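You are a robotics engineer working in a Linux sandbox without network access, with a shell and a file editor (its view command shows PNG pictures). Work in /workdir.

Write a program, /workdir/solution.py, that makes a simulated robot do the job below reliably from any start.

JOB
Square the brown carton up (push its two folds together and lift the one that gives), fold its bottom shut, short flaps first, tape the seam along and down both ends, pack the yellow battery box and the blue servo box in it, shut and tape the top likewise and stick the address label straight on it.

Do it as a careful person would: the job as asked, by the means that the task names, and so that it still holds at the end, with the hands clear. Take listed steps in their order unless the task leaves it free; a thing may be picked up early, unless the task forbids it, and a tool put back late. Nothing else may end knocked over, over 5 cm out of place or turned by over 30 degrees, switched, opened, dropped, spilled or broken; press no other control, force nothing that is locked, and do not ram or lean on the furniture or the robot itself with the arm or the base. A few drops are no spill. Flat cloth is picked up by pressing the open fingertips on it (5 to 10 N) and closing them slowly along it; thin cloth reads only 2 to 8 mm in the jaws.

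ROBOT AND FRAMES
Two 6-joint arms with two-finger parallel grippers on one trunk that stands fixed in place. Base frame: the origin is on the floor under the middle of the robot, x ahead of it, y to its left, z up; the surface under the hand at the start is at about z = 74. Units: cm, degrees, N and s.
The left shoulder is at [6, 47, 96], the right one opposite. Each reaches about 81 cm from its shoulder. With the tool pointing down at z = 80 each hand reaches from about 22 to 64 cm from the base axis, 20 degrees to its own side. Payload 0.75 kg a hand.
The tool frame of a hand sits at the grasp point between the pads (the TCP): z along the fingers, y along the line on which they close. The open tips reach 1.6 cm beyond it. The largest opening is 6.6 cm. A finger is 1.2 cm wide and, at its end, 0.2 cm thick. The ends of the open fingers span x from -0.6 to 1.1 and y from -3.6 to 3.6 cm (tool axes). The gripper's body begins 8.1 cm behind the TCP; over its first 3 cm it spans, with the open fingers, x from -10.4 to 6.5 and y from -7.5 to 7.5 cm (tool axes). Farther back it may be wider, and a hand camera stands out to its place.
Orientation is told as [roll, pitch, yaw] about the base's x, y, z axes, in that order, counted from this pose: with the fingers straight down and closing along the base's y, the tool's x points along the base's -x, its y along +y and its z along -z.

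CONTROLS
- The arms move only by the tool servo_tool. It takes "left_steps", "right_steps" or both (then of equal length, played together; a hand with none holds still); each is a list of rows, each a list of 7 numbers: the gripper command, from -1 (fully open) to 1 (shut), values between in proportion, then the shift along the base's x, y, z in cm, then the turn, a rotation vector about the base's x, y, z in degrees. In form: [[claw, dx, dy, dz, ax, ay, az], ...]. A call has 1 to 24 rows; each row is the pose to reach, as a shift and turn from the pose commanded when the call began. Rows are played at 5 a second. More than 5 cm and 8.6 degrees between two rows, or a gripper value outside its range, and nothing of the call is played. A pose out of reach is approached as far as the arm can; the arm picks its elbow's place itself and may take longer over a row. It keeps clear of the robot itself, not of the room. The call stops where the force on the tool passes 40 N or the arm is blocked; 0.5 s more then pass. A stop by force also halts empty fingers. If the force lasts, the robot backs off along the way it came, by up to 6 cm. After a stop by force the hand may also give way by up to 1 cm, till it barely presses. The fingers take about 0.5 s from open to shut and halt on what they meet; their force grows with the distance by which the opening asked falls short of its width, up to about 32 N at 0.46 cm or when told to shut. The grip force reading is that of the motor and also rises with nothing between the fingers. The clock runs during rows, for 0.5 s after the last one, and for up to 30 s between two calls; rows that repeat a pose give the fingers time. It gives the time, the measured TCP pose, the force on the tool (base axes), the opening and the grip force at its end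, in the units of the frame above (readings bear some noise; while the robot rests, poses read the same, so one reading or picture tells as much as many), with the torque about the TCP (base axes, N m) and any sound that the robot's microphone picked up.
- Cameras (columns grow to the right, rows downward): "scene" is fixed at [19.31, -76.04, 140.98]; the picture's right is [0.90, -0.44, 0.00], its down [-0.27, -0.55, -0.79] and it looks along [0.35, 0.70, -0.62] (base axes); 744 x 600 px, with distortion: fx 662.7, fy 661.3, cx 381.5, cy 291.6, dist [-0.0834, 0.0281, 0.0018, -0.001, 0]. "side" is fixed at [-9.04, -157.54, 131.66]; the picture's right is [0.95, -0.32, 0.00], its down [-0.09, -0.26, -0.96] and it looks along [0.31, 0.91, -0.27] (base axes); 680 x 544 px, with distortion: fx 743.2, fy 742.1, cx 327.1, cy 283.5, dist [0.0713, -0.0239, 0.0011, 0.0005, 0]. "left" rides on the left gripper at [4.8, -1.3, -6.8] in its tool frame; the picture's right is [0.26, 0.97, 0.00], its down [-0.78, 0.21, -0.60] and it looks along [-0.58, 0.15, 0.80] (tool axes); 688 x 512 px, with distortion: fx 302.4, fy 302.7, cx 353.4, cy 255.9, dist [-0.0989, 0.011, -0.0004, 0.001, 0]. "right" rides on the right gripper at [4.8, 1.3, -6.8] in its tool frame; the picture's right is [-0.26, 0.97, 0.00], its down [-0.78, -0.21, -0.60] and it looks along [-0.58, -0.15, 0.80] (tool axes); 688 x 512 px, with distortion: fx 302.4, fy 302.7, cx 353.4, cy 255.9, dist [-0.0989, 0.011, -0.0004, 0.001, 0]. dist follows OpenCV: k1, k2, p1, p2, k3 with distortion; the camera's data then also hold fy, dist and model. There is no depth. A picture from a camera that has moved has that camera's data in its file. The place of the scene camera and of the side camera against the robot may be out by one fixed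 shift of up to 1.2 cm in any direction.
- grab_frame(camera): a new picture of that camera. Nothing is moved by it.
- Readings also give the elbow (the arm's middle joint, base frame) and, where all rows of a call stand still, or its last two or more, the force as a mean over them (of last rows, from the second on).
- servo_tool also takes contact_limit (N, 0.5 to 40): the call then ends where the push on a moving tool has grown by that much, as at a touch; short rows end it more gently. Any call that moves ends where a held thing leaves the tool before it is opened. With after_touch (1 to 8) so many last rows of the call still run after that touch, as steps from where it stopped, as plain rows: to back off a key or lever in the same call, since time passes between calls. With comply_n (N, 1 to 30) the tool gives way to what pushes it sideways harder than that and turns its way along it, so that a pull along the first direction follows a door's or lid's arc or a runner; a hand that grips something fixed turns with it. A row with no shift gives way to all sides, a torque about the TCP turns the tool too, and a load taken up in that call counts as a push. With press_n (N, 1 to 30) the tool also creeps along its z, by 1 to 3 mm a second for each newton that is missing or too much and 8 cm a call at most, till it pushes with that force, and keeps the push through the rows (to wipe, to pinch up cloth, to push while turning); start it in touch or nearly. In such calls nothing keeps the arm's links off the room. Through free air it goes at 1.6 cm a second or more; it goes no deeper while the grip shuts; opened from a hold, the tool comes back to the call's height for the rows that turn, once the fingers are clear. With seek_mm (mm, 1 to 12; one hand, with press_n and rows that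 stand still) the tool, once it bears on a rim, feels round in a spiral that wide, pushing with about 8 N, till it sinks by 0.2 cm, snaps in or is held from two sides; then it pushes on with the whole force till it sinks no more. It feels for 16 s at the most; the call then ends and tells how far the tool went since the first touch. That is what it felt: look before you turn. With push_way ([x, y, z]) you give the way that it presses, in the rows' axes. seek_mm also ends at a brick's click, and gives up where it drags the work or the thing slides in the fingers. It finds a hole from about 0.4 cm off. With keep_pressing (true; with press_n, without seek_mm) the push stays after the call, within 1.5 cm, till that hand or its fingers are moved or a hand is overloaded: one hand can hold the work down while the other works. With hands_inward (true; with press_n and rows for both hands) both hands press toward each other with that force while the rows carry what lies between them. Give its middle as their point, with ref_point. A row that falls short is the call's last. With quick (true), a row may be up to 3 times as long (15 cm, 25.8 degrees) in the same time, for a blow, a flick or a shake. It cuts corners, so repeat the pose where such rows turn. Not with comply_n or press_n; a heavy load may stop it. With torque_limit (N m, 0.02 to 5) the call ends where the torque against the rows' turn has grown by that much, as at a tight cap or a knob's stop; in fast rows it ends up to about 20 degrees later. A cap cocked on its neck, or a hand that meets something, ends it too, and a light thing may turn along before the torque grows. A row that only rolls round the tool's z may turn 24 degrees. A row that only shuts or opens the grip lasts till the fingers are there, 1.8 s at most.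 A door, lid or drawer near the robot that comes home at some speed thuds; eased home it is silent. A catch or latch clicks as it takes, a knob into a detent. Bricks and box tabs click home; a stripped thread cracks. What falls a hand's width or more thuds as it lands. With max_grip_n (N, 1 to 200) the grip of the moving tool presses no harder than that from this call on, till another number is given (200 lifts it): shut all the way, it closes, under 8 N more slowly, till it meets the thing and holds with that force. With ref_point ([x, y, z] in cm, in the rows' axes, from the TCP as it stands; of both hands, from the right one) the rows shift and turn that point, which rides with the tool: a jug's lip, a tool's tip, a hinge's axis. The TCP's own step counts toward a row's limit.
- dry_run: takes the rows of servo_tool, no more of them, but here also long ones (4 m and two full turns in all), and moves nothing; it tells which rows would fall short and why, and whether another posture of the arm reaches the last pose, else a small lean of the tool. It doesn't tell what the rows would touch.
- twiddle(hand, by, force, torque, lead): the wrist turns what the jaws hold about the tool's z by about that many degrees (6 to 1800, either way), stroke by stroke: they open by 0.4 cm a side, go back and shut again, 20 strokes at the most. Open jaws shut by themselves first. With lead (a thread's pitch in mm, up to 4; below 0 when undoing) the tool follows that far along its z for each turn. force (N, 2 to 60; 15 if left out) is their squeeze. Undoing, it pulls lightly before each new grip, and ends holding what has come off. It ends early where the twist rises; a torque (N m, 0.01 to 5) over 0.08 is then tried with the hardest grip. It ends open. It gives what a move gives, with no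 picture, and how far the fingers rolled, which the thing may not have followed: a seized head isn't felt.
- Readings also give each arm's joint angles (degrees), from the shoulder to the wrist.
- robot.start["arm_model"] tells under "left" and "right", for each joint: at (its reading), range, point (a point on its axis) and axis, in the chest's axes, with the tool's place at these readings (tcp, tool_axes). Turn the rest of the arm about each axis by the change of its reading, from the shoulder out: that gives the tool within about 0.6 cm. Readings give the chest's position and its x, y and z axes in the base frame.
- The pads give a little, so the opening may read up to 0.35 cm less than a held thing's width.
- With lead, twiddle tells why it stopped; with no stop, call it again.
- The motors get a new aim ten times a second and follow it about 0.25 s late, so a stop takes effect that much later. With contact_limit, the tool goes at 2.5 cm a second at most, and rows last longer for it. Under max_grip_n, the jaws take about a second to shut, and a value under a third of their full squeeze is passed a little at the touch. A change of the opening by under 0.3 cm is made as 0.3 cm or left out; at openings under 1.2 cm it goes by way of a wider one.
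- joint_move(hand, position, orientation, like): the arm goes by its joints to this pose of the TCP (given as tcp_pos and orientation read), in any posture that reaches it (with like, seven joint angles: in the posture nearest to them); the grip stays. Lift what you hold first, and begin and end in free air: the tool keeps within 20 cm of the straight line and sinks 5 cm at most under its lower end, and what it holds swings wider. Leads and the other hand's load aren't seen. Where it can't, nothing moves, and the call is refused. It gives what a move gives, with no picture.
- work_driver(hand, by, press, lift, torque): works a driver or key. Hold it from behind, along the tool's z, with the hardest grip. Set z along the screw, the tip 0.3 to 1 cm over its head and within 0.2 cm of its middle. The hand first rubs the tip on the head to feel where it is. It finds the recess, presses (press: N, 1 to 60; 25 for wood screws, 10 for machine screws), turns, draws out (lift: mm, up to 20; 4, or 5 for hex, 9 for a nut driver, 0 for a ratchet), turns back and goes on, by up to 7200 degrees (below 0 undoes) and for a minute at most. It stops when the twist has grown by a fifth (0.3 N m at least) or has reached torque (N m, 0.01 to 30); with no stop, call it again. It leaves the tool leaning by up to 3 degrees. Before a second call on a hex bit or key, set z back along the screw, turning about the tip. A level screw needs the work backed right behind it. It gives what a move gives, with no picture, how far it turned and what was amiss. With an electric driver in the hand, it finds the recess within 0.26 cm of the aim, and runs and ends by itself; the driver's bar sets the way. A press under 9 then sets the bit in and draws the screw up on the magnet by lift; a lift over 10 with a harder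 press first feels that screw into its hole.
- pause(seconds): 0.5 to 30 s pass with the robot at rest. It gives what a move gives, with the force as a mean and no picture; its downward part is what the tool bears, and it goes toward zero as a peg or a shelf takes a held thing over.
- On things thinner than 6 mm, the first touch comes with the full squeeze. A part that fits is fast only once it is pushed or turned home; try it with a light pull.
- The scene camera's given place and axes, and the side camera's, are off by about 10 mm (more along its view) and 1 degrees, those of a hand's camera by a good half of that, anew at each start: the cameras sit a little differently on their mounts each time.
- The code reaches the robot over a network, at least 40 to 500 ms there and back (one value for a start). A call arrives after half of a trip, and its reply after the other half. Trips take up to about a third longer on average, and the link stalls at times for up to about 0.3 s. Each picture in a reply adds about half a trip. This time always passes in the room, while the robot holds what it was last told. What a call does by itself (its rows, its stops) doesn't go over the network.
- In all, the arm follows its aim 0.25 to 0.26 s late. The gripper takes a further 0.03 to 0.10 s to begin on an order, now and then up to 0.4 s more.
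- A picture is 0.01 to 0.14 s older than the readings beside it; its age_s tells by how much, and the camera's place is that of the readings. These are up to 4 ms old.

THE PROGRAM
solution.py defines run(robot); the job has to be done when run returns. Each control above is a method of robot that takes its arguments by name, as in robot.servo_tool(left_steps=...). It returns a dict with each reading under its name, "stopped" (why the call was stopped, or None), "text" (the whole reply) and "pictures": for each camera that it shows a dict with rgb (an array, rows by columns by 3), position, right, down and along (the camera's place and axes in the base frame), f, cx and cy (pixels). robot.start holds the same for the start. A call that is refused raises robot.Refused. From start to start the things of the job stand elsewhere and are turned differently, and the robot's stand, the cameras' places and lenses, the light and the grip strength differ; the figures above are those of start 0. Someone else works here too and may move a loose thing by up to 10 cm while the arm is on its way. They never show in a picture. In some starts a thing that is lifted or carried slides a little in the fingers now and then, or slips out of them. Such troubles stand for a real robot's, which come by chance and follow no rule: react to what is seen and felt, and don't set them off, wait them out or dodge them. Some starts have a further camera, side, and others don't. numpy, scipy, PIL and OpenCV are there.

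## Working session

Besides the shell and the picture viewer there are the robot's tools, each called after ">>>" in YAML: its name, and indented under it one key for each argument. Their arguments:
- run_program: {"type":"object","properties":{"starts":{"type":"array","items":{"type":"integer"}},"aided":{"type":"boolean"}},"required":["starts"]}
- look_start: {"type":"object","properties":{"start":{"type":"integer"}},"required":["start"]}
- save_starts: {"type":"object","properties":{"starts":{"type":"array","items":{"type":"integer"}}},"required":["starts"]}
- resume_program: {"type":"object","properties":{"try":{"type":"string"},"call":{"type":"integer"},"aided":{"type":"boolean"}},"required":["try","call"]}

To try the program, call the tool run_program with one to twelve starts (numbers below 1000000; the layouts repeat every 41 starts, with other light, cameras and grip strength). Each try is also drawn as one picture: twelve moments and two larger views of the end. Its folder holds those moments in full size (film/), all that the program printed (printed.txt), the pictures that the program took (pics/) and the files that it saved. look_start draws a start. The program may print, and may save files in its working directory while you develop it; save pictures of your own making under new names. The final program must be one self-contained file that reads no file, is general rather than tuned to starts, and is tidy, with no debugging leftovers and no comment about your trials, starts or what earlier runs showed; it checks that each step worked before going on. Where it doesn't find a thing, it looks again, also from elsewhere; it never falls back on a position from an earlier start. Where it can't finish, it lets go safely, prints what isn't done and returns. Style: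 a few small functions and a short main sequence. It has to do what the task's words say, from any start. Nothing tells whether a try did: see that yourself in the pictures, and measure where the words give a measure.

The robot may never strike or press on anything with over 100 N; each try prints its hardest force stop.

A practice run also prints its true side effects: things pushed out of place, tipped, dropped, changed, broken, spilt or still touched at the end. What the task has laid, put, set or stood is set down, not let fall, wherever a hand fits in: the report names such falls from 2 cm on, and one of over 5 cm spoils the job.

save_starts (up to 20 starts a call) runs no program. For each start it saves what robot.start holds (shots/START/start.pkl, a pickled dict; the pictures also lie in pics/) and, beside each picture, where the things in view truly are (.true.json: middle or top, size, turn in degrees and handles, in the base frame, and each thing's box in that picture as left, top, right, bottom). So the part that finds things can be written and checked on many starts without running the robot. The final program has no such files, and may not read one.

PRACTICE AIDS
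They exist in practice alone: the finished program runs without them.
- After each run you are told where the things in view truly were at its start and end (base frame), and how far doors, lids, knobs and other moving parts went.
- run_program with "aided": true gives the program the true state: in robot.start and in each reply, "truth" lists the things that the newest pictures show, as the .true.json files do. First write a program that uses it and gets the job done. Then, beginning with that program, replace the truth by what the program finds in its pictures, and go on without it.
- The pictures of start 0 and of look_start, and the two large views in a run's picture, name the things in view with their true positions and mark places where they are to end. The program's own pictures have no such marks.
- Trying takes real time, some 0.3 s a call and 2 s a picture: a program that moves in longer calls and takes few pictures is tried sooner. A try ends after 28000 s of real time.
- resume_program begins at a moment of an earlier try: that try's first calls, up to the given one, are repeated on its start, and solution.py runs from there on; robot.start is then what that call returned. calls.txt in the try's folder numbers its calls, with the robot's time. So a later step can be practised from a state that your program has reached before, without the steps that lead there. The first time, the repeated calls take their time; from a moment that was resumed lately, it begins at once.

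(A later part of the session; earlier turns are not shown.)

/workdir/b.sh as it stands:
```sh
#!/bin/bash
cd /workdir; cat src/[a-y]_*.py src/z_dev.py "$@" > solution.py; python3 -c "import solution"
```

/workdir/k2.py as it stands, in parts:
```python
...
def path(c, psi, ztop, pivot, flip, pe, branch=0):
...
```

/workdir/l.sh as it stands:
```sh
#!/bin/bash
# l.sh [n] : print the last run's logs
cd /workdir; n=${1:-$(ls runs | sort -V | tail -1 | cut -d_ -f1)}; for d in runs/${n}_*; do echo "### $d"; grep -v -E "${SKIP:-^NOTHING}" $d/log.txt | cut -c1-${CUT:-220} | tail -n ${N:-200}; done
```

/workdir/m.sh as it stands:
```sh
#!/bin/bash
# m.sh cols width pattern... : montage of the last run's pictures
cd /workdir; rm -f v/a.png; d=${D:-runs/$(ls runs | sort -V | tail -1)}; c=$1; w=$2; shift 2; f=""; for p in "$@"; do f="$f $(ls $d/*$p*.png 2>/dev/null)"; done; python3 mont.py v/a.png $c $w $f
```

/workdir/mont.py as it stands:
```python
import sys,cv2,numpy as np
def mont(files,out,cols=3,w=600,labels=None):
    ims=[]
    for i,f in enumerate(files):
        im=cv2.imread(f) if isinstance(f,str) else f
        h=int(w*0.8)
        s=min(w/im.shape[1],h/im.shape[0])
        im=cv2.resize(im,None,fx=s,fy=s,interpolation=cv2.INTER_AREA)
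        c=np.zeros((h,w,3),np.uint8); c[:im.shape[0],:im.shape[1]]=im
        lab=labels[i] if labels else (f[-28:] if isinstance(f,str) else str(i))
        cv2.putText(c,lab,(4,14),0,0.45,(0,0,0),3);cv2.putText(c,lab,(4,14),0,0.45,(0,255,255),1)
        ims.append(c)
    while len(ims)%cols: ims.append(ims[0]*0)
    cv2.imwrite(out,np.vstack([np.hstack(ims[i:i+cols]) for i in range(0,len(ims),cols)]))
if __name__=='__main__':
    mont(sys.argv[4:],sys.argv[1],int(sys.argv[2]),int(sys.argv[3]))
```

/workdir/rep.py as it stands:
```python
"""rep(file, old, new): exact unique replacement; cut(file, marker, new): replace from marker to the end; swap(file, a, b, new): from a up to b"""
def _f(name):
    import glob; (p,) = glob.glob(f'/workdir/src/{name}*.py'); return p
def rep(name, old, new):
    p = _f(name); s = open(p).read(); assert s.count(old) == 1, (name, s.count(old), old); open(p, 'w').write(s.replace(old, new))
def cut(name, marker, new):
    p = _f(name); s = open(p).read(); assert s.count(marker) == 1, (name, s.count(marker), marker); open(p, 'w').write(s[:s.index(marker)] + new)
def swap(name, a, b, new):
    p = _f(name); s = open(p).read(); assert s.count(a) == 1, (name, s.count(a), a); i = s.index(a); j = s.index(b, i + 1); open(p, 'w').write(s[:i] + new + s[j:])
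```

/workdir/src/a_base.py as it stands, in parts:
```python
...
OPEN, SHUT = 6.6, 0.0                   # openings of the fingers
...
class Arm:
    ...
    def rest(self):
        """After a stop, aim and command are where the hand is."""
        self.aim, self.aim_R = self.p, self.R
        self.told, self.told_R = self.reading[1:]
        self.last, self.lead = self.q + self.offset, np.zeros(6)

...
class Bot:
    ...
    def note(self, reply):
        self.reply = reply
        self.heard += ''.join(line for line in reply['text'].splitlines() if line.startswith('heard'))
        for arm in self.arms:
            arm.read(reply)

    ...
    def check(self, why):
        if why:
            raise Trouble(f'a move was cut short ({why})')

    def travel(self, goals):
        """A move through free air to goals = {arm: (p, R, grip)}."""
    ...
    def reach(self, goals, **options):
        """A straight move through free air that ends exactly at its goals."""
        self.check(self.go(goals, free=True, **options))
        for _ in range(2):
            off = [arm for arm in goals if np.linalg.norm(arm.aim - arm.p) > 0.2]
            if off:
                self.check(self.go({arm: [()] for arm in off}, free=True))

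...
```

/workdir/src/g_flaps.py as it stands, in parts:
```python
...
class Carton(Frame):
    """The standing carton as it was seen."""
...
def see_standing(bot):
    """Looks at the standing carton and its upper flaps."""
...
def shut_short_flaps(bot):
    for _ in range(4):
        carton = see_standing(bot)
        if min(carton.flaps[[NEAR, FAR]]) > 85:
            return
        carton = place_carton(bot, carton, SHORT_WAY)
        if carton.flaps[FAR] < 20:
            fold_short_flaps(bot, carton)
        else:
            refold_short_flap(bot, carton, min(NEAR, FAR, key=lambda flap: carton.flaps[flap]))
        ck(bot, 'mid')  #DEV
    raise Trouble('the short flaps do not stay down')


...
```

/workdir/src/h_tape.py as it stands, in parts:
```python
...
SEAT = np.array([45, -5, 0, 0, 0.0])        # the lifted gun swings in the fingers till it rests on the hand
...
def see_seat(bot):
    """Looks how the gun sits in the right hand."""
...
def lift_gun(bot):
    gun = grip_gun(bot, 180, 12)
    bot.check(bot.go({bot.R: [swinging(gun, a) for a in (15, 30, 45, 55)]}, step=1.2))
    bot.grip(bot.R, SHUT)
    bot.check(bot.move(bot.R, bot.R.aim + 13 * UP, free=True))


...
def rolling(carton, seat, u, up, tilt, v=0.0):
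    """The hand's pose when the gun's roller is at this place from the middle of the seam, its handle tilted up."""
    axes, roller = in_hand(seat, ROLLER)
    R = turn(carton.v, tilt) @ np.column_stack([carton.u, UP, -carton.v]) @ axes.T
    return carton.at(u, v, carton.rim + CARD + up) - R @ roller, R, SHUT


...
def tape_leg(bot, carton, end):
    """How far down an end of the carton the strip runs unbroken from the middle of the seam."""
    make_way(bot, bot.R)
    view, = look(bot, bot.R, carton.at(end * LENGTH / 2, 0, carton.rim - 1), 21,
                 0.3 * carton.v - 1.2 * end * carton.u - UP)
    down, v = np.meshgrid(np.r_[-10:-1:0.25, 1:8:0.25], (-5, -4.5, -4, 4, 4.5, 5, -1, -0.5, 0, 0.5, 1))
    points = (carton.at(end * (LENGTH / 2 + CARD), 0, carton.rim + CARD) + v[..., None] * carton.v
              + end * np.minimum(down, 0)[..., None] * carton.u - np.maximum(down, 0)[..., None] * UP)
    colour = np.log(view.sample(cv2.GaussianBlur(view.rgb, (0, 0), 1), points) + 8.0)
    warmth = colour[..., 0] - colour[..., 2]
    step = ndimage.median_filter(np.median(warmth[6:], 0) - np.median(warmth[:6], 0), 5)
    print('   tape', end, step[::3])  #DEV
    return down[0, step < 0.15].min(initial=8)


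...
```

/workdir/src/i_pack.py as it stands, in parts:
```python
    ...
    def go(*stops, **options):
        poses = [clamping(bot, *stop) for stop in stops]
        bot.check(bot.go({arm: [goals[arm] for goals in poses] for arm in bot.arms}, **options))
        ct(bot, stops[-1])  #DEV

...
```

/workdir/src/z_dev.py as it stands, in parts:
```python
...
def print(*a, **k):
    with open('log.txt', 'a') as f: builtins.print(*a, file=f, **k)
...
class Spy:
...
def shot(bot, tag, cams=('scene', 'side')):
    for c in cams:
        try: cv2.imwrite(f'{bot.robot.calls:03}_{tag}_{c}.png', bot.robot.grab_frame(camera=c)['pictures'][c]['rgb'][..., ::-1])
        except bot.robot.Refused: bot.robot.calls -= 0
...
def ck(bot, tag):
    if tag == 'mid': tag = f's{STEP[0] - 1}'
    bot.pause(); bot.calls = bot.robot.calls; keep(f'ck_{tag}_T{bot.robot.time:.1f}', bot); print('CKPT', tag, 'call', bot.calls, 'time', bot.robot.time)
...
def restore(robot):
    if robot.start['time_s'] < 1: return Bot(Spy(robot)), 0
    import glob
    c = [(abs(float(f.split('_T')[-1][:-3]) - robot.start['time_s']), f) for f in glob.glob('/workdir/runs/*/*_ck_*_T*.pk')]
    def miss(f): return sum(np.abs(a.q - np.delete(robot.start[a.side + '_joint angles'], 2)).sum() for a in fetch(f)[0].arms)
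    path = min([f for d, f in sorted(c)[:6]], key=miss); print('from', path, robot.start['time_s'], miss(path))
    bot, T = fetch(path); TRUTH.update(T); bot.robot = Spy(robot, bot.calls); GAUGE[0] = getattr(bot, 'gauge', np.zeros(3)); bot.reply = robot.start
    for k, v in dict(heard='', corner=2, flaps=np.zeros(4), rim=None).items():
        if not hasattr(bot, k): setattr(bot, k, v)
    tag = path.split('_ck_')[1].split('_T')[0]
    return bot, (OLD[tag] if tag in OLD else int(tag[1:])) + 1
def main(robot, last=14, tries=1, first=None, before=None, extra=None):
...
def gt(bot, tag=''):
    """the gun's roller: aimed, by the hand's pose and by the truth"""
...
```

>>> resume_program:
  try: "103_start38"
  call: 776
  aided: true

```text
start 38: the program ran to its end; ended at 1845 s after 138 calls; force stops 0; side effects: none; picture: runs/104_start38/film.png
truly, at the start (base frame, cm): brown carton middle [39.0, 0.8, 74.2], turned -100.0 degrees; yellow battery box middle [49.6, 15.2, 75.7], turned -89.0 degrees; brown carton inside top [35.1, 1.5, 81.3], turned -100.0 degrees; blue servo box middle [59.3, -1.3, 75.4], turned 58.0 degrees; address label middle [58.0, 18.0, 81.5], turned -90.0 degrees; brown carton back wall middle [36.6, -13.0, 75.1], turned to 178.0 degrees (shut 90.0, open 0.0); brown carton back bottom flap middle [28.6, -11.6, 75.1], turned to 0.0 degrees (shut 90.0, open 0.0); brown carton right wall middle [36.0, -16.0, 74.4], turned to 2.0 degrees (shut 90.0, open 0.0); brown carton right bottom flap middle [28.4, -14.6, 74.4], turned to -0.0 degrees (shut 90.0, open 0.0); brown carton back top flap middle [44.6, -14.4, 75.1], turned to 0.0 degrees (shut 90.0, open 0.0); brown carton right top flap middle [43.7, -17.3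, 74.4], turned to -0.0 degrees (shut 90.0, open 0.0); brown carton front bottom flap middle [31.0, 2.2, 74.2], turned to 0.0 degrees (shut 90.0, open 0.0); brown carton left wall middle [39.5, 3.7, 74.8], turned to 2.0 degrees (shut 90.0, open 0.0); brown carton left bottom flap middle [31.9, 5.1, 74.8], turned to 0.0 degrees (shut 90.0, open 0.0); brown carton front top flap middle [47.0, -0.6, 74.2], turned to 0.0 degrees (shut 90.0, open 0.0); brown carton left top flap middle [47.2, 2.4, 74.8], turned to 0.0 degrees (shut 90.0, open 0.0)
truly, at the end (base frame, cm): brown carton middle [34.9, -19.2, 78.7], turned 160.0 degrees; address label middle [58.0, 18.0, 81.5], turned -90.0 degrees; brown carton front top flap middle [36.1, -15.9, 83.3], turned to 90.4 degrees (shut 90.0, open 0.0); brown carton right top flap middle [30.9, -10.0, 82.4], turned to 98.9 degrees (shut 90.0, open 0.0); brown carton back top flap middle [38.0, -8.9, 83.3], turned to 90.6 degrees (shut 90.0, open 0.0); brown carton left top flap middle [43.2, -14.8, 82.7], turned to 93.1 degrees (shut 90.0, open 0.0); brown carton right wall middle [27.5, -8.9, 78.7], turned to 87.3 degrees (shut 90.0, open 0.0); brown carton front bottom flap middle [36.1, -15.9, 74.2], turned to 90.0 degrees (shut 90.0, open 0.0); brown carton back wall middle [39.2, -5.5, 78.7], turned to 92.7 degrees (shut 90.0, open 0.0); brown carton left wall middle [46.6, -15.8, 78.7], turned to 87.3 degrees (shut 90.0, open 0.0); brown carton back bottom flap middle [38.0, -8.9, 74.2], turned to 90.0 degrees (shut 90.0, open 0.0)
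truly, parts that move: brown carton back wall turns from 90 (shut) to 0 (open) degrees: 178 at the start, 92.7 to 178 on the way, 92.7 at the end; brown carton back bottom flap turns from 90 (shut) to 0 (open) degrees: 0 at the start, 0 to 90.4 on the way, 90 at the end; brown carton right wall turns from 90 (shut) to 0 (open) degrees: 2 at the start, 2 to 87.3 on the way, 87.3 at the end; brown carton right bottom flap turns from 90 (shut) to 0 (open) degrees: -0 at the start, -0 to 95.5 on the way, 93.9 at the end; brown carton back top flap turns from 90 (shut) to 0 (open) degrees: 0 at the start, 0 to 90.6 on the way, 90.6 at the end; brown carton right top flap turns from 90 (shut) to 0 (open) degrees: -0 at the start, -0 to 169.2 on the way, 98.9 at the end; brown carton front bottom flap turns from 90 (shut) to 0 (open) degrees: 0 at the start, 0 to 90.5 on the way, 90 at the end; brown carton left wall turns from 90 (shut) to 0 (open) degrees: 2 at the start, 2 to 87.3 on the way, 87.3 at the end
```

```bash
cd /workdir && ./l.sh | cut -c1-200; ls runs/104_start38 runs/104_start38/pics | head -60
```

```text
### runs/104_start38
from /workdir/runs/103_start38/03_ck_top_turned_T1570.4.pk 1570.4 0.0
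== 11 shutting and taping the top (t=0)
   standing [ 37.   -12.08 -20.5   92.59   0.17   2.69   0.56  -3.34] 0.83
[784] seen ftf=-1 ltf=93 rtf=99 C(35.0 -18.8 78.7) 159 t90
[793] L folded L(-4.2 4.9 6.9) lag(-0.7 0.2 -1.2) F(2 3 9) R(0.4 -7.2 13.2) lag(-0.1 0.0 0.2) F(1 -5 2) btf=91 ftf=2 ltf=93 rtf=99 C(35.0 -19.0 78.7) 160 t90
[803] R folds L(-4.1 4.9 6.9) lag(-0.7 0.2 -1.2) F(-1 2 11) R(-4.1 -2.3 10.1) lag(-0.1 -0.4 -1.0) F(-1 -1 12) btf=91 ftf=90 ltf=93 rtf=99 C(35.0 -19.0 78.7) 160 t90
[809] L across L(-3.7 -2.0 9.5) lag(-0.8 0.7 -3.2) F(-6 5 18) R(-4.1 -2.3 10.1) lag(-0.1 -0.4 -1.0) F(0 0 13) btf=89 ftf=90 ltf=94 rtf=99 C(35.0 -19.0 78.7) 160 t90
   standing [ 36.95 -12.24 -19.71  92.54  93.39  -1.45  90.02  -4.19] 0.97
[818] seen L(-3.7 -2.1 9.5) lag(-0.8 0.8 -3.2) F(-2 2 17) btf=89 ftf=90 ltf=94 rtf=99 C(35.0 -19.0 78.7) 160 t90
CKPT s10 call 819 time 1676.8
   fits [ 45.73 -58.64  -0.03] 1.04 [ 37.05 -58.45   2.37] 0.32
   seen gun [ 45.73 -58.64  -0.03] err [ 0.04 -0.19] -0.5 z 76.9
   fits [ 45.72 -58.72   0.1 ] 0.97
   seat [46.72 -4.29  0.03  0.2   0.16] 1.03
    ![838]  heard: rip
[839]  aim(8.3 0.0 -5.7) hand(10.5 -0.6 -5.8) true(11.9 -0.2 -5.7) rot(2 0 5) F(14 6 -8) w 2.23 q(31 24 -58) C(0.1 0.1) 0 90 89 90 90
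    ![840]  heard: rip, snap, rip
[841]  aim(8.3 0.0 -3.0) hand(10.3 -0.5 -3.1) true(11.8 -0.0 -3.0) rot(2 0 5) F(6 2 -10) w 2.26 q(26 28 -54) C(0.1 0.1) 0 90 89 90 90
    ![842]  heard: rip
[843]  aim(8.3 0.0 -1.5) hand(10.3 -0.5 -1.5) true(12.0 0.1 -1.4) rot(1 1 5) F(6 2 -11) w 2.26 q(24 31 -51) C(0.1 0.1) 0 90 89 90 90
    ![844]  heard: rip
[845]  aim(8.6 0.0 0.3) hand(9.7 -0.2 0.2) true(11.2 0.2 0.3) rot(1 -0 5) F(3 1 -8) w 2.26 q(23 34 -48) C(0.1 0.1) 0 90 89 90 90
[847]  aim(9.6 -0.0 1.6) hand(9.8 -0.1 1.6) true(10.1 0.5 1.4) rot(2 0 1) F(-5 -7 -6) w 2.17 q(22 38 -46) C(0.1 0.1) 0 90 89 90 90
[849]  aim(9.0 0.0 1.0) hand(9.5 0.1 1.2) true(9.5 0.6 1.0) rot(3 0 0) F(6 6 -2) w 2.15 q(23 36 -47) C(0.1 0.1) 0 90 89 90 90
[851]  aim(9.0 0.0 -1.0) hand(9.9 1.3 0.9) true(9.9 0.7 0.8) rot(3 -3 0) F(4 5 16) w 2.15 q(25 32 -49) C(0.1 0.1) 0 90 90 90 90
    ![852]  heard: rip, rip, rip
[853]  aim(0.5 0.0 -1.0) hand(1.8 0.8 0.9) true(1.9 0.2 0.8) rot(3 -3 1) F(4 7 8) w 2.15 q(1 25 -22) C(0.1 0.1) 0 90 91 90 91
[856] L aside aim(0.5 0.0 -1.0) hand(1.7 0.8 0.9) true(1.7 0.1 0.8) rot(2 -3 0) F(3 5 5) w 2.15 q(1 24 -21) C(0.1 0.1) 0 90 91 90 91
    ![857]  heard: rip
[858]  aim(-5.0 0.0 -0.8) hand(-3.8 0.6 0.9) true(-3.6 0.1 0.8) rot(4 -3 1) F(3 7 5) w 2.15 q(-26 27 9) C(0.1 0.1) 0 90 91 90 90
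    ![859]  heard: rip
[860]  aim(-11.0 0.0 -0.8) hand(-9.7 0.6 0.9) true(-9.5 0.0 0.8) rot(4 -3 1) F(2 -2 3) w 2.15 q(-38 32 28) C(0.1 0.1) 0 90 91 90 90
[862]  aim(-12.5 0.0 0.7) hand(-12.1 0.1 1.5) true(-11.8 -0.5 1.4) rot(3 -3 1) F(1 -3 -7) w 2.15 q(-37 36 29) C(0.1 0.1) 0 90 91 90 90
[864]  aim(-13.5 0.0 0.7) hand(-13.3 -0.0 0.9) true(-13.2 -0.7 0.9) rot(3 -3 1) F(3 -6 -5) w 2.15 q(-58 47 48) C(0.1 0.1) 0 90 91 90 90
[866]  aim(-14.0 0.0 0.7) hand(-13.7 0.0 0.9) true(-13.6 -0.7 0.8) rot(3 -3 1) F(4 -6 -5) w 2.15 q(-71 61 58) C(0.1 0.1) 0 90 91 90 90
[868]  aim(-14.0 0.0 0.5) hand(-13.7 -0.0 0.6) true(-13.6 -0.5 0.4) rot(4 -3 1) F(5 -6 -2) w 2.15 q(-79 75 62) C(0.1 0.1) 0 90 91 90 90
[870]  aim(-14.0 0.0 -1.2) hand(-13.5 0.0 -1.0) true(-13.4 -0.5 -1.4) rot(4 -3 0) F(-1 0 -1) w 2.15 q(-81 75 65) C(0.1 0.1) 0 90 91 90 90
[872]  aim(-11.5 0.0 -1.5) hand(-11.4 0.0 -1.6) true(-11.6 -0.6 -2.2) rot(4 -3 -1) F(-8 6 -8) w 2.15 q(-83 72 67) C(0.1 0.1) 0 90 91 90 90
    ![873]  heard: rip
[874]  aim(-9.3 -0.0 -1.5) hand(-9.8 0.3 -1.9) true(-11.6 -1.9 -3.9) rot(7 -9 -6) F(-9 7 -8) w 2.29 q(-85 70 69) C(0.1 0.1) 0 90 91 90 90
[876]  aim(-9.3 -0.0 -4.8) hand(-9.6 0.3 -4.8) true(-11.6 -2.4 -6.8) rot(9 -11 -6) F(-5 -1 -0) w 2.29 q(-87 70 75) C(0.1 0.1) 0 90 91 90 90
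[880]  aim(-14.0 0.0 -4.8) hand(-13.3 0.1 -4.3) true(-14.2 -1.2 -5.7) rot(5 -5 -4) F(6 -5 -0) w 2.2 q(-82 74 70) C(0.1 0.1) 0 90 91 90 90
[882]  aim(-17.5 -0.0 -1.0) hand(-17.0 0.1 -1.0) true(-18.0 -1.1 -2.2) rot(4 -5 -3) F(-1 -0 -9) w 2.2 q(-73 68 62) C(0.1 0.1) 0 90 91 90 90
    ![883]  heard: snap
[884]  aim(-17.5 0.0 5.0) hand(-17.1 0.0 5.1) true(-18.4 -1.0 4.4) rot(4 -5 -3) F(-1 1 -8) w 2.2 q(-53 57 43) C(0.1 0.1) 0 90 91 90 90
[886]  aim(-5.0 -20.0 8.0) hand(-4.7 -19.9 8.2) true(-6.0 -20.5 8.1) rot(4 -3 -4) F(2 3 -8) w 2.2 q(16 55 -36) C(0.1 0.1) 0 90 91 90 90
   standing [ 36.95 -12.24 -19.54  92.75 -13.76  42.38  94.    -3.34] 0.85
[910] seen btf=91 ftf=90 ltf=93 rtf=99 C(35.0 -19.0 78.7) 160 t90
the tape does not run along the seam and down both ends
FAILED at ['1575 shut_and_tape']
[910]  btf=91 ftf=90 ltf=93 rtf=99 C(35.0 -19.0 78.7) 160 t90
GAVE UP
runs/104_start38:
00_look.pk
01_look.pk
02_ck_s10_T1676.8.pk
03_look.pk
04_hang.pk
05_look.pk
876_leg_side.png
877_leg_left.png
910_fail_scene.png
911_fail_side.png
912_fail_left.png
913_fail_right.png
calls.txt
film
film.png
log.txt
pics
printed.txt
solution.py

runs/104_start38/pics:
859_right.json
859_right.png
864_right.json
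864_right.png
873_scene.json
873_scene.png
883_scene.json
883_scene.png
889_scene.json
889_scene.png
894_right.json
894_right.png
898_right.json
898_right.png
903_right.json
903_right.png
905_right.json
905_right.png
916_right.json
916_right.png
919_scene.json
919_scene.png
921_scene.json
921_scene.png
923_scene.json
923_scene.png
925_scene.json
925_scene.png
927_scene.json
927_scene.png
929_scene.json
929_scene.png
931_scene.json
931_scene.png
933_scene.json
933_scene.png
936_scene.json
936_scene.png
```

View /workdir/runs/104_start38/film.png

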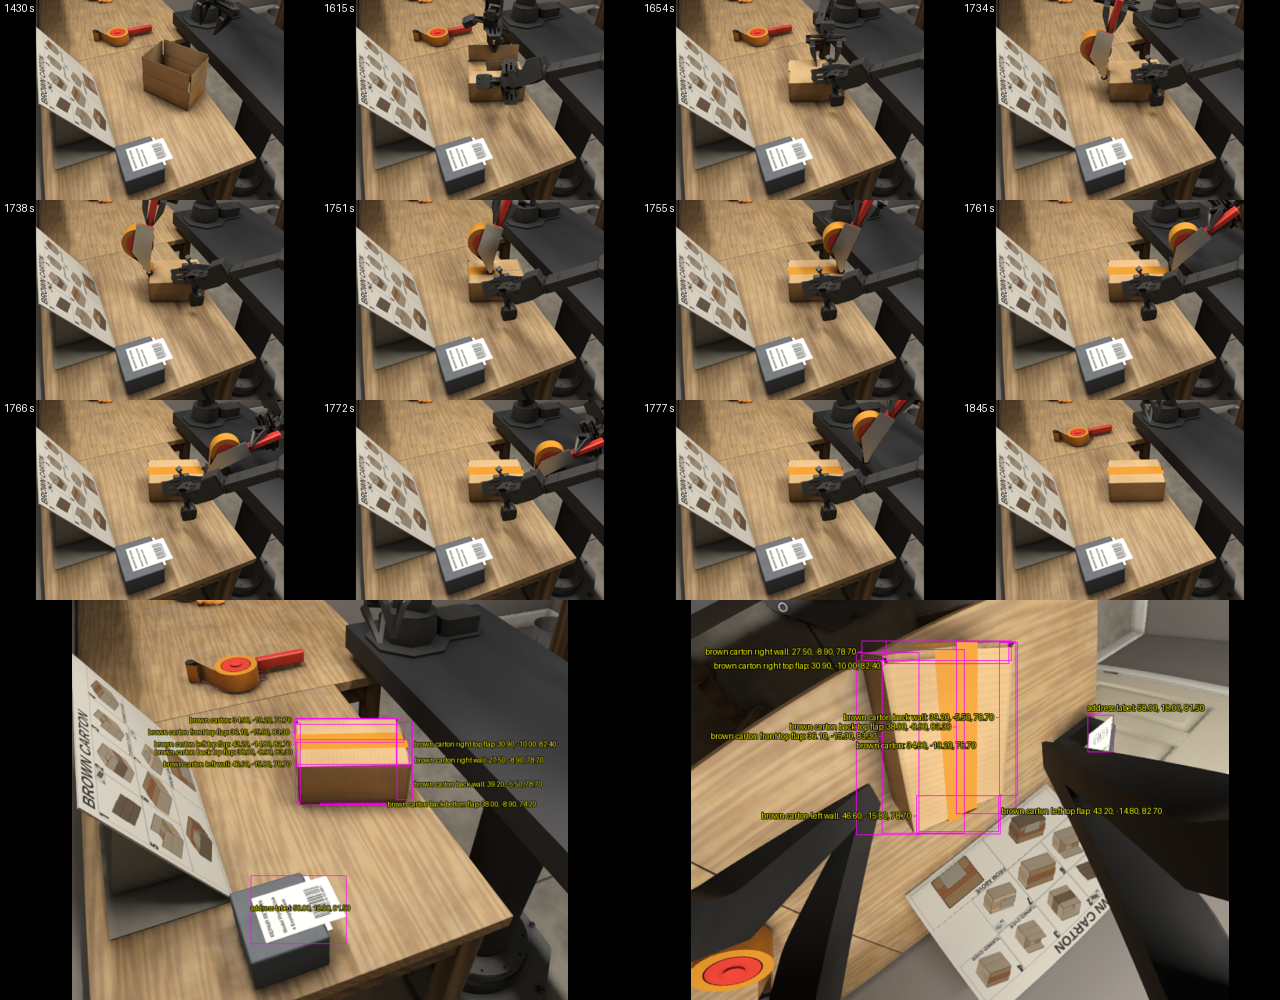

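```bash
cd /workdir && cat > e.py <<'EOF'
def run(robot):
    def extra(bot):
        pass
    main(robot, last=11)
EOF
ls runs/104_start38/film; python3 - <<'EOF'
import cv2, numpy as np, glob
d='/workdir/runs/104_start38/'
ims=[cv2.imread(f) for f in (d+'910_fail_scene.png', d+'911_fail_side.png', d+'876_leg_side.png', d+'913_fail_right.png')]
print([i.shape for i in ims])
ims=[cv2.resize(i,(744,600)) for i in ims]
cv2.imwrite('/workdir/v/a.png', np.vstack([np.hstack(ims[:2]),np.hstack(ims[2:])]))
EOF
```

```text
00_1430s.png
01_1615s.png
02_1654s.png
03_1734s.png
04_1738s.png
05_1751s.png
06_1755s.png
07_1761s.png
08_1766s.png
09_1772s.png
10_1777s.png
11_1845s.png
[(600, 744, 3), (544, 680, 3), (544, 680, 3), (512, 688, 3)]
```

View /workdir/v/a.png

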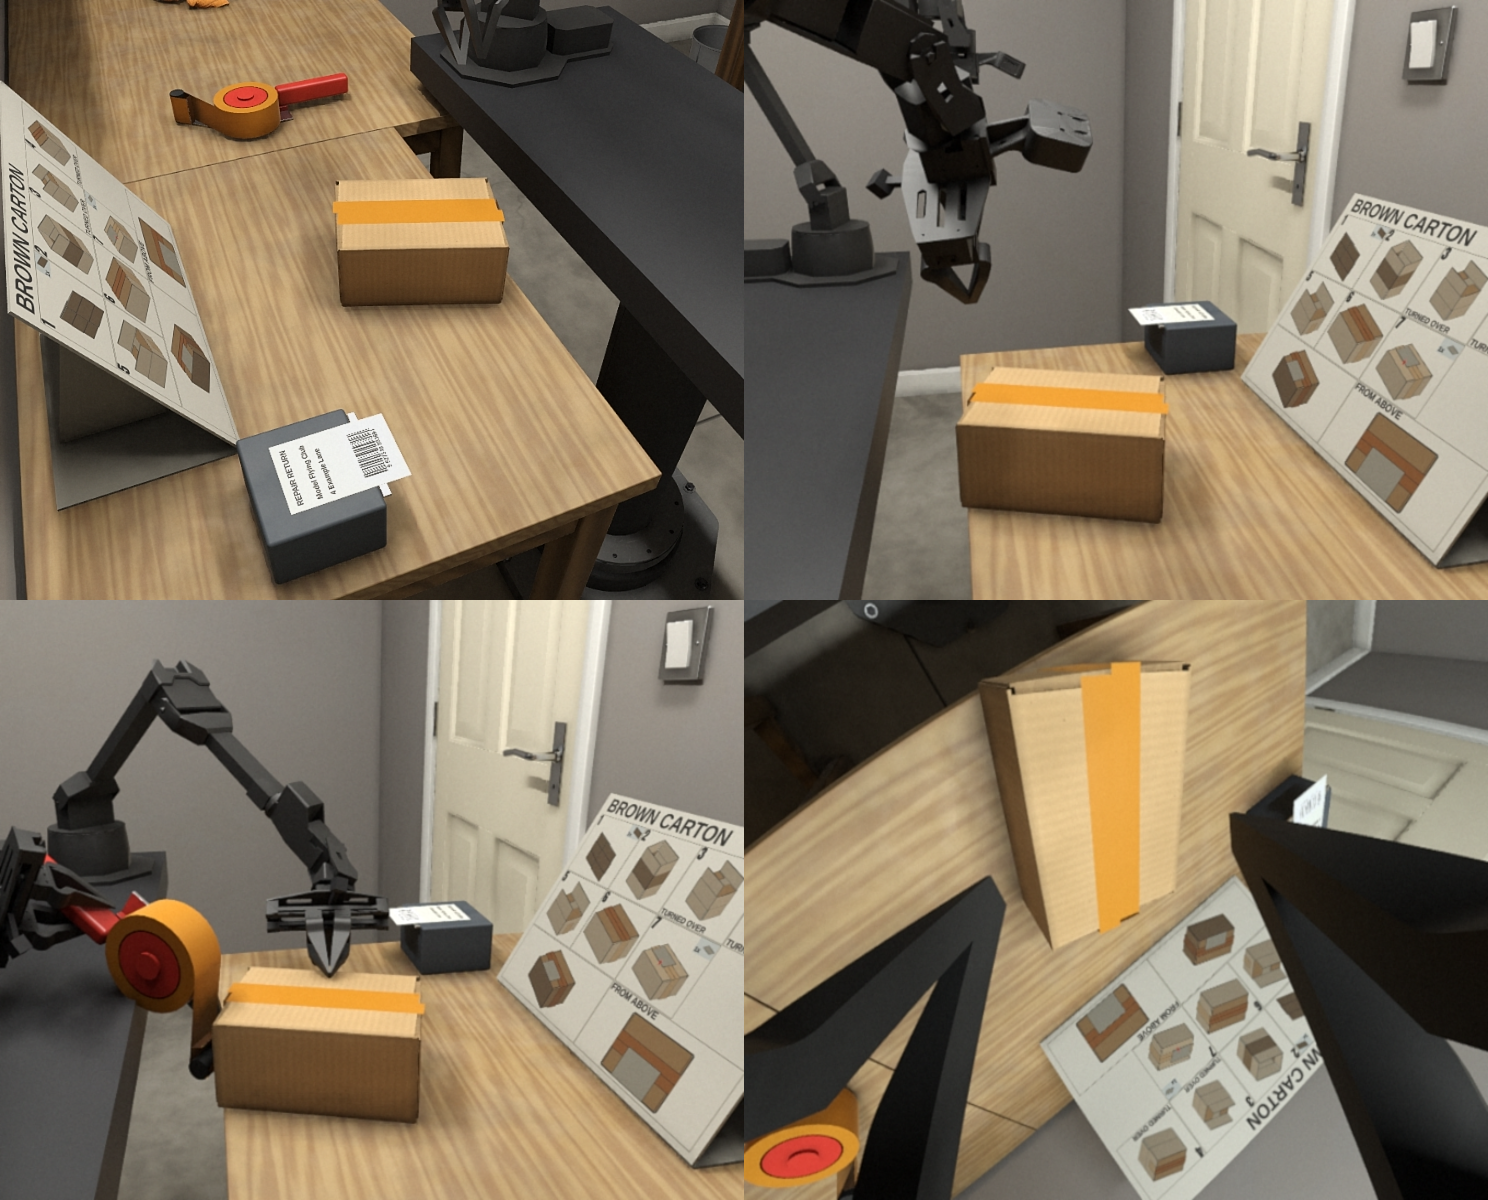

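```bash
cd /workdir && cat > /tmp/p4.py <<'EOF'
import sys; sys.path.insert(0, '/workdir')
from rep import *
rep('z_', "    tag = path.split('_ck_')[1].split('_T')[0]\n", '''    if miss(path) > 1:
        bot.note(robot.start)
        for a in bot.arms: a.rest(); a.busy = False; a.grip = OPEN if a.width > 3 else SHUT
    tag = path.split('_ck_')[1].split('_T')[0]
''')
rep('g_', '''    carton = see_standing(bot)
    if min(carton.flaps) > 78:''', '''    carton = see_standing(bot)
    if bot.L.busy: return carton  #DEV
    if min(carton.flaps) > 78:''')
rep('h_', "    down, v = np.meshgrid(np.r_[-10", "    cv2.imwrite(f'{bot.robot.calls}_leg{end}.png', view.rgb[..., ::-1])  #DEV\n    down, v = np.meshgrid(np.r_[-10")
EOF
python3 /tmp/p4.py; cat > e.py <<'EOF'
def run(robot):
    def extra(bot):
        bot.flaps = np.array([90, 95, 90, 95.])
        c = Carton(np.r_[bot.places['carton'], 92.5, bot.flaps], bot.rim)
        print([tape_leg(bot, c, e) for e in (1, -1)])
        ck(bot, 's11')
    main(robot, first=99, extra=extra)
EOF
./b.sh e.py; tail -8 runs/104_start38/calls.txt | cut -c1-150
```

```text
907 1839.9 s servo_tool
908 1842.1 s servo_tool
909 1843.2 s pause
910 1843.4 s grab_frame
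911 1844.3 s grab_frame
912 1844.5 s grab_frame
913 1844.7 s grab_frame
914 1844.9 s grab_frame
```

>>> resume_program:
  try: "104_start38"
  call: 910
  aided: true

```text
start 38: the program ran to its end; ended at 1858 s after 9 calls; force stops 0; side effects: none; picture: runs/105_start38/film.png
truly, at the start (base frame, cm): brown carton middle [39.0, 0.8, 74.2], turned -100.0 degrees; yellow battery box middle [49.6, 15.2, 75.7], turned -89.0 degrees; brown carton inside top [35.1, 1.5, 81.3], turned -100.0 degrees; blue servo box middle [59.3, -1.3, 75.4], turned 58.0 degrees; address label middle [58.0, 18.0, 81.5], turned -90.0 degrees; brown carton back wall middle [36.6, -13.0, 75.1], turned to 178.0 degrees (shut 90.0, open 0.0); brown carton back bottom flap middle [28.6, -11.6, 75.1], turned to 0.0 degrees (shut 90.0, open 0.0); brown carton right wall middle [36.0, -16.0, 74.4], turned to 2.0 degrees (shut 90.0, open 0.0); brown carton right bottom flap middle [28.4, -14.6, 74.4], turned to -0.0 degrees (shut 90.0, open 0.0); brown carton back top flap middle [44.6, -14.4, 75.1], turned to 0.0 degrees (shut 90.0, open 0.0); brown carton right top flap middle [43.7, -17.3, 74.4], turned to -0.0 degrees (shut 90.0, open 0.0); brown carton front bottom flap middle [31.0, 2.2, 74.2], turned to 0.0 degrees (shut 90.0, open 0.0); brown carton left wall middle [39.5, 3.7, 74.8], turned to 2.0 degrees (shut 90.0, open 0.0); brown carton left bottom flap middle [31.9, 5.1, 74.8], turned to 0.0 degrees (shut 90.0, open 0.0); brown carton front top flap middle [47.0, -0.6, 74.2], turned to 0.0 degrees (shut 90.0, open 0.0); brown carton left top flap middle [47.2, 2.4, 74.8], turned to 0.0 degrees (shut 90.0, open 0.0)
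truly, at the end (base frame, cm): brown carton middle [34.9, -19.2, 78.7], turned 160.0 degrees; address label middle [58.0, 18.0, 81.5], turned -90.0 degrees; brown carton left top flap middle [43.2, -14.8, 82.7], turned to 93.1 degrees (shut 90.0, open 0.0); brown carton left wall middle [46.6, -15.8, 78.7], turned to 87.3 degrees (shut 90.0, open 0.0); brown carton front top flap middle [36.1, -15.9, 83.3], turned to 90.4 degrees (shut 90.0, open 0.0); brown carton back top flap middle [38.0, -8.9, 83.3], turned to 90.6 degrees (shut 90.0, open 0.0); brown carton front bottom flap middle [36.1, -15.9, 74.2], turned to 90.0 degrees (shut 90.0, open 0.0); brown carton back wall middle [39.2, -5.5, 78.7], turned to 92.7 degrees (shut 90.0, open 0.0); brown carton right top flap middle [30.9, -10.0, 82.4], turned to 98.9 degrees (shut 90.0, open 0.0); brown carton back bottom flap middle [38.0, -8.9, 74.2], turned to 90.0 degrees (shut 90.0, open 0.0); carton leaflet middle [75.7, -12.6, 87.3], turned -89.0 degrees; brown carton right wall middle [27.5, -8.9, 78.7], turned to 87.3 degrees (shut 90.0, open 0.0); red tape gun middle [45.2, -58.7, 76.9], turned 1.0 degrees
truly, parts that move: brown carton back wall turns from 90 (shut) to 0 (open) degrees: 178 at the start, 92.7 to 178 on the way, 92.7 at the end; brown carton back bottom flap turns from 90 (shut) to 0 (open) degrees: 0 at the start, 0 to 90.3 on the way, 90 at the end; brown carton right wall turns from 90 (shut) to 0 (open) degrees: 2 at the start, 2 to 87.3 on the way, 87.3 at the end; brown carton right bottom flap turns from 90 (shut) to 0 (open) degrees: -0 at the start, -0 to -0 on the way, -0 at the end; brown carton back top flap turns from 90 (shut) to 0 (open) degrees: 0 at the start, 0 to 90.6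 on the way, 90.6 at the end; brown carton right top flap turns from 90 (shut) to 0 (open) degrees: -0 at the start, -0 to 99 on the way, 98.9 at the end; brown carton front bottom flap turns from 90 (shut) to 0 (open) degrees: 0 at the start, 0 to 90.3 on the way, 90 at the end; brown carton left wall turns from 90 (shut) to 0 (open) degrees: 2 at the start, 2 to 87.3 on the way, 87.3 at the end
```

```bash
cd /workdir && ./l.sh | cut -c1-200; ./m.sh 2 688 leg
```

```text
### runs/105_start38
from /workdir/runs/101_start38/12_ck_top_turned_T1565.2.pk 1843.4 3.500000000000001
   tape 1 [0.69 0.68 0.67 0.64 0.62 0.61 0.57 0.54 0.51 0.47 0.42 0.37 0.74 0.7  0.69 0.67 0.67 0.67 0.67 0.67 0.64 0.64]
BUG Traceback (most recent call last):
  File "solution.py", line 1869, in main
    try: extra(bot)
         ~~~~~^^^^^
  File "solution.py", line 1894, in extra
    print([tape_leg(bot, c, e) for e in (1, -1)])
           ~~~~~~~~^^^^^^^^^^^
  File "solution.py", line 1549, in tape_leg
    view, = look(bot, bot.R, carton.at(end * LENGTH / 2, 0, carton.rim - 1), 21,
            ~~~~^^^^^^^^^^^^^^^^^^^^^^^^^^^^^^^^^^^^^^^^^^^^^^^^^^^^^^^^^^^^^^^^
                 0.3 * carton.v - 1.2 * end * carton.u - UP)
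                 ^^^^^^^^^^^^^^^^^^^^^^^^^^^^^^^^^^^^^^^^^^^
  File "solution.py", line 515, in look
    raise Trouble('there is no place to look from')
<run_path>.Trouble: there is no place to look from

[787]  R(17.1 -5.6 16.3) lag(0.1 0.2 -0.9) F(-8 -3 1) btf=91 ftf=90 ltf=93 rtf=99 C(35.0 -19.0 78.7) 160 t90
END
```

View /workdir/v/a.png

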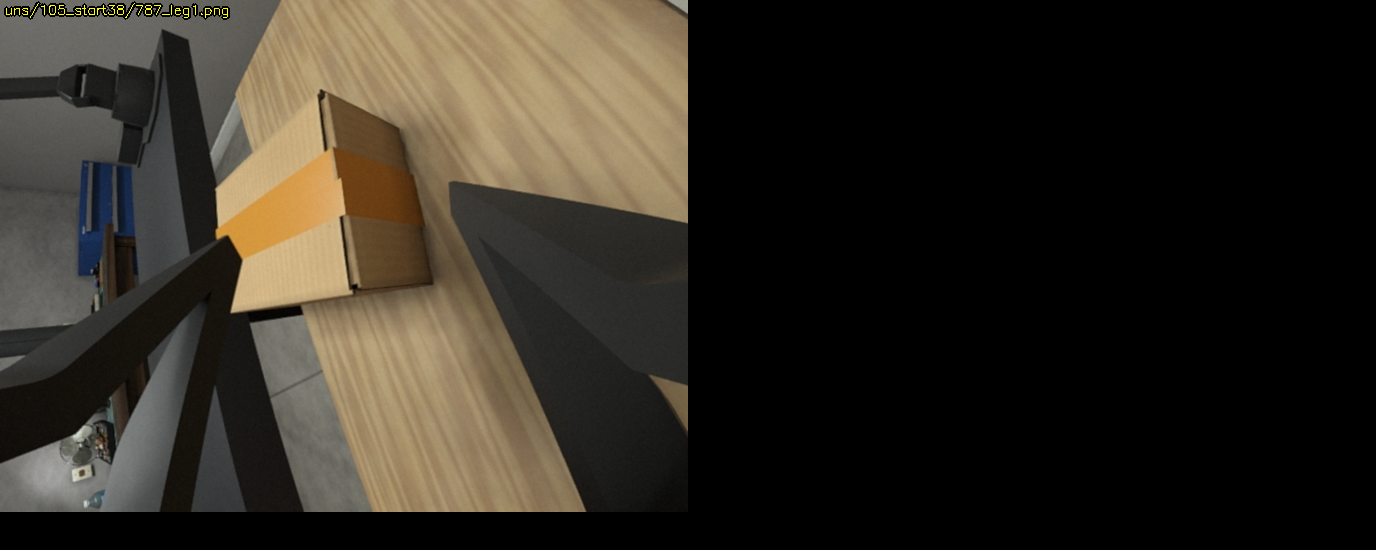

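```bash
cd /workdir && cat > e.py <<'EOF'
def run(robot):
    def extra(bot):
        bot.flaps = np.array([90, 95, 90, 95.])
        carton = bot.carton = Carton(np.r_[bot.places['carton'], 92.5, bot.flaps], bot.rim)
        lift_gun(bot); ck(bot, 's10')
        R = bot.R
        bot.travel({R: rolling(carton, SEAT, 15, 7, 78, -12)})
        bot.reach({R: [rolling(carton, SEAT, 15, 5, 78)]})
        seat = bot.seat = see_seat(bot); ck(bot, 's10')
        bot.reach({R: [rolling(carton, seat, 14.5, -5.7, 78)]}, step=1.5); gt(bot, 'low'); shot(bot, 'low')
        for stop in [(u, -5.7) for u in (13, 12, 11, 10, 9, 8.3)] + [(8.3, z) for z in np.arange(-5.2, -1.4, 0.5)]:
            bot.check(bot.go({R: [rolling(carton, seat, *stop, 78)]}, step=0.6)); gt(bot)
        shot(bot, 'up')
    main(robot, first=99, extra=extra)
EOF
./b.sh e.py
```

```text
(no output)
```

>>> resume_program:
  try: "104_start38"
  call: 819
  aided: true

```text
start 38: the program ran to its end; ended at 1748 s after 54 calls; force stops 0; side effects: parcel front top is still touched; parcel gun is still touched; parcel back top is still touched; picture: runs/106_start38/film.png
truly, at the start (base frame, cm): brown carton middle [39.0, 0.8, 74.2], turned -100.0 degrees; yellow battery box middle [49.6, 15.2, 75.7], turned -89.0 degrees; brown carton inside top [35.1, 1.5, 81.3], turned -100.0 degrees; blue servo box middle [59.3, -1.3, 75.4], turned 58.0 degrees; address label middle [58.0, 18.0, 81.5], turned -90.0 degrees; brown carton back wall middle [36.6, -13.0, 75.1], turned to 178.0 degrees (shut 90.0, open 0.0); brown carton back bottom flap middle [28.6, -11.6, 75.1], turned to 0.0 degrees (shut 90.0, open 0.0); brown carton right wall middle [36.0, -16.0, 74.4], turned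 to 2.0 degrees (shut 90.0, open 0.0); brown carton right bottom flap middle [28.4, -14.6, 74.4], turned to -0.0 degrees (shut 90.0, open 0.0); brown carton back top flap middle [44.6, -14.4, 75.1], turned to 0.0 degrees (shut 90.0, open 0.0); brown carton right top flap middle [43.7, -17.3, 74.4], turned to -0.0 degrees (shut 90.0, open 0.0); brown carton front bottom flap middle [31.0, 2.2, 74.2], turned to 0.0 degrees (shut 90.0, open 0.0); brown carton left wall middle [39.5, 3.7, 74.8], turned to 2.0 degrees (shut 90.0, open 0.0); brown carton left bottom flap middle [31.9, 5.1, 74.8], turned to 0.0 degrees (shut 90.0, open 0.0); brown carton front top flap middle [47.0, -0.6, 74.2], turned to 0.0 degrees (shut 90.0, open 0.0); brown carton left top flap middle [47.2, 2.4, 74.8], turned to 0.0 degrees (shut 90.0, open 0.0)
truly, at the end (base frame, cm): brown carton middle [34.9, -19.2, 78.7], turned 160.0 degrees; address label middle [58.0, 18.0, 81.5], turned -90.0 degrees; brown carton right top flap middle [30.8, -10.0, 82.4], turned to 99.0 degrees (shut 90.0, open 0.0); brown carton front top flap middle [36.1, -15.9, 83.3], turned to 90.5 degrees (shut 90.0, open 0.0); brown carton back top flap middle [38.0, -8.9, 83.4], turned to 88.7 degrees (shut 90.0, open 0.0); brown carton right wall middle [27.5, -8.9, 78.7], turned to 87.3 degrees (shut 90.0, open 0.0); red tape gun middle [48.1, -16.5, 97.3], turned -21.0 degrees; brown carton back wall middle [39.2, -5.5, 78.7], turned to 92.7 degrees (shut 90.0, open 0.0); brown carton left top flap middle [43.2, -14.8, 82.7], turned to 94.1 degrees (shut 90.0, open 0.0); brown carton front bottom flap middle [36.1, -15.9, 74.2], turned to 90.0 degrees (shut 90.0, open 0.0); brown carton back bottom flap middle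 [38.0, -8.9, 74.2], turned to 90.0 degrees (shut 90.0, open 0.0); brown carton left wall middle [46.6, -15.8, 78.7], turned to 87.3 degrees (shut 90.0, open 0.0); carton leaflet middle [75.7, -12.6, 87.3], turned -89.0 degrees; label feeder middle [60.6, 18.0, 77.7], turned -90.0 degrees
truly, parts that move: brown carton back wall turns from 90 (shut) to 0 (open) degrees: 178 at the start, 92.7 to 178 on the way, 92.7 at the end; brown carton back bottom flap turns from 90 (shut) to 0 (open) degrees: 0 at the start, 0 to 90.3 on the way, 90 at the end; brown carton right wall turns from 90 (shut) to 0 (open) degrees: 2 at the start, 2 to 87.3 on the way, 87.3 at the end; brown carton right bottom flap turns from 90 (shut) to 0 (open) degrees: -0 at the start, -0 to -0 on the way, -0 at the end; brown carton back top flap turns from 90 (shut) to 0 (open) degrees: 0 at the start, 0 to 90.6 on the way, 88.7 at the end; brown carton right top flap turns from 90 (shut) to 0 (open) degrees: -0 at the start, -0 to 99 on the way, 99 at the end; brown carton front bottom flap turns from 90 (shut) to 0 (open) degrees: 0 at the start, 0 to 90.3 on the way, 90 at the end; brown carton left wall turns from 90 (shut) to 0 (open) degrees: 2 at the start, 2 to 87.3 on the way, 87.3 at the end
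```

```bash
cd /workdir && ./l.sh | cut -c1-150; python3 - <<'EOF'
import cv2, numpy as np, glob
d='/workdir/runs/106_start38/'
ims=[]
for t in ('low_scene','low_side','up_scene','up_side'):
    im=cv2.imread(glob.glob(d+f'*{t}.png')[0])
    im = im[60:330,220:490] if 'scene' in t else im[260:500,280:520]
    ims.append(cv2.resize(im,(400,400),interpolation=cv2.INTER_CUBIC))
cv2.imwrite('/workdir/v/a.png', np.hstack(ims))
EOF
```

```text
### runs/106_start38
from /workdir/runs/104_start38/02_ck_s10_T1676.8.pk 1676.8 0.0
   fits [ 45.64 -58.55   0.58] 1.03 [ 37.01 -58.45   2.54] 0.33
   seen gun [ 45.64 -58.55   0.58] err [-0.05 -0.1 ] 0.2 z 76.9
   fits [ 45.68 -58.71   0.16] 0.97
CKPT s10 call 832 time 1709.6
   seat [46.93 -3.56  0.07  0.14  0.17] 1.03
CKPT s10 call 839 time 1728.3
[841] low aim(14.5 -0.0 -5.7) hand(14.4 0.0 -5.6) true(14.6 0.1 -5.6) rot(-1 -0 0) F(0 1 -1) w 2.17 q(37 31 -66) C(0.1 0.1) 0 90 89 90 90
[845]  aim(13.0 -0.0 -5.7) hand(12.9 -0.1 -6.2) true(13.1 -0.0 -6.1) rot(-1 -0 0) F(8 8 -6) w 2.17 q(36 31 -64) C(0.1 0.1) 0 90 89 90 90
[847]  aim(12.0 0.0 -5.7) hand(12.0 -0.1 -6.1) true(12.3 0.0 -6.1) rot(-1 -0 1) F(7 7 -5) w 2.17 q(35 30 -63) C(0.1 0.1) 0 90 89 90 90
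[849]  aim(11.0 -0.0 -5.7) hand(11.6 -0.3 -5.9) true(11.9 -0.1 -5.9) rot(0 -0 1) F(9 8 -4) w 2.17 q(34 28 -62) C(0.1 0.1) 0 90 89 90 90
[851]  aim(10.0 -0.0 -5.7) hand(11.4 -0.4 -5.8) true(11.9 -0.2 -5.8) rot(-1 -0 1) F(10 7 -5) w 2.17 q(33 27 -62) C(0.1 0.1) 0 90 89 90 90
    ![852]  heard: rip
[853]  aim(9.0 -0.0 -5.7) hand(10.8 -0.6 -5.7) true(11.7 -0.3 -5.7) rot(0 -0 3) F(13 8 -5) w 2.2 q(32 26 -60) C(0.1 0.1) 0 90 89 90 90
[855]  aim(8.3 -0.0 -5.7) hand(10.5 -0.7 -5.7) true(12.0 -0.2 -5.5) rot(2 0 4) F(14 7 -5) w 2.23 q(31 25 -59) C(0.1 0.1) 0 90 89 90 90
[857]  aim(8.3 -0.0 -5.2) hand(10.3 -0.7 -5.2) true(11.9 -0.1 -5.1) rot(3 0 5) F(8 2 -11) w 2.23 q(30 27 -58) C(0.1 0.1) 0 90 89 90 90
    ![858]  heard: snap, rip
[859]  aim(8.3 -0.0 -4.7) hand(10.3 -0.6 -4.6) true(11.9 0.0 -4.5) rot(3 0 5) F(7 1 -10) w 2.23 q(29 28 -58) C(0.1 0.1) 0 90 89 90 90
    ![860]  heard: rip
[861]  aim(8.3 -0.0 -4.2) hand(10.3 -0.6 -4.2) true(11.9 -0.2 -4.0) rot(1 -0 5) F(7 1 -11) w 2.23 q(28 28 -57) C(0.1 0.1) 0 90 89 90 90
[863]  aim(8.3 -0.0 -3.7) hand(10.2 -0.6 -3.7) true(11.9 -0.2 -3.6) rot(1 0 5) F(7 2 -10) w 2.23 q(27 29 -56) C(0.1 0.1) 0 90 89 90 90
[865]  aim(8.3 -0.0 -3.2) hand(10.2 -0.5 -3.2) true(11.8 -0.1 -3.1) rot(-0 0 5) F(7 1 -10) w 2.23 q(26 30 -55) C(0.1 0.1) 0 90 89 90 90
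[867]  aim(8.3 -0.0 -2.7) hand(10.2 -0.6 -2.7) true(11.9 -0.1 -2.5) rot(0 0 5) F(6 2 -10) w 2.23 q(26 31 -54) C(0.1 0.1) 0 90 89 90 90
    ![868]  heard: rip
[869]  aim(8.3 -0.0 -2.2) hand(10.2 -0.5 -2.2) true(11.9 0.1 -2.0) rot(2 1 5) F(7 1 -10) w 2.23 q(25 32 -54) C(0.1 0.1) 0 90 89 90 90
[871]  aim(8.3 -0.0 -1.7) hand(10.2 -0.6 -1.7) true(11.9 -0.2 -1.6) rot(1 0 5) F(7 1 -10) w 2.23 q(24 32 -53) C(0.1 0.1) 0 90 89 90 90
END
```

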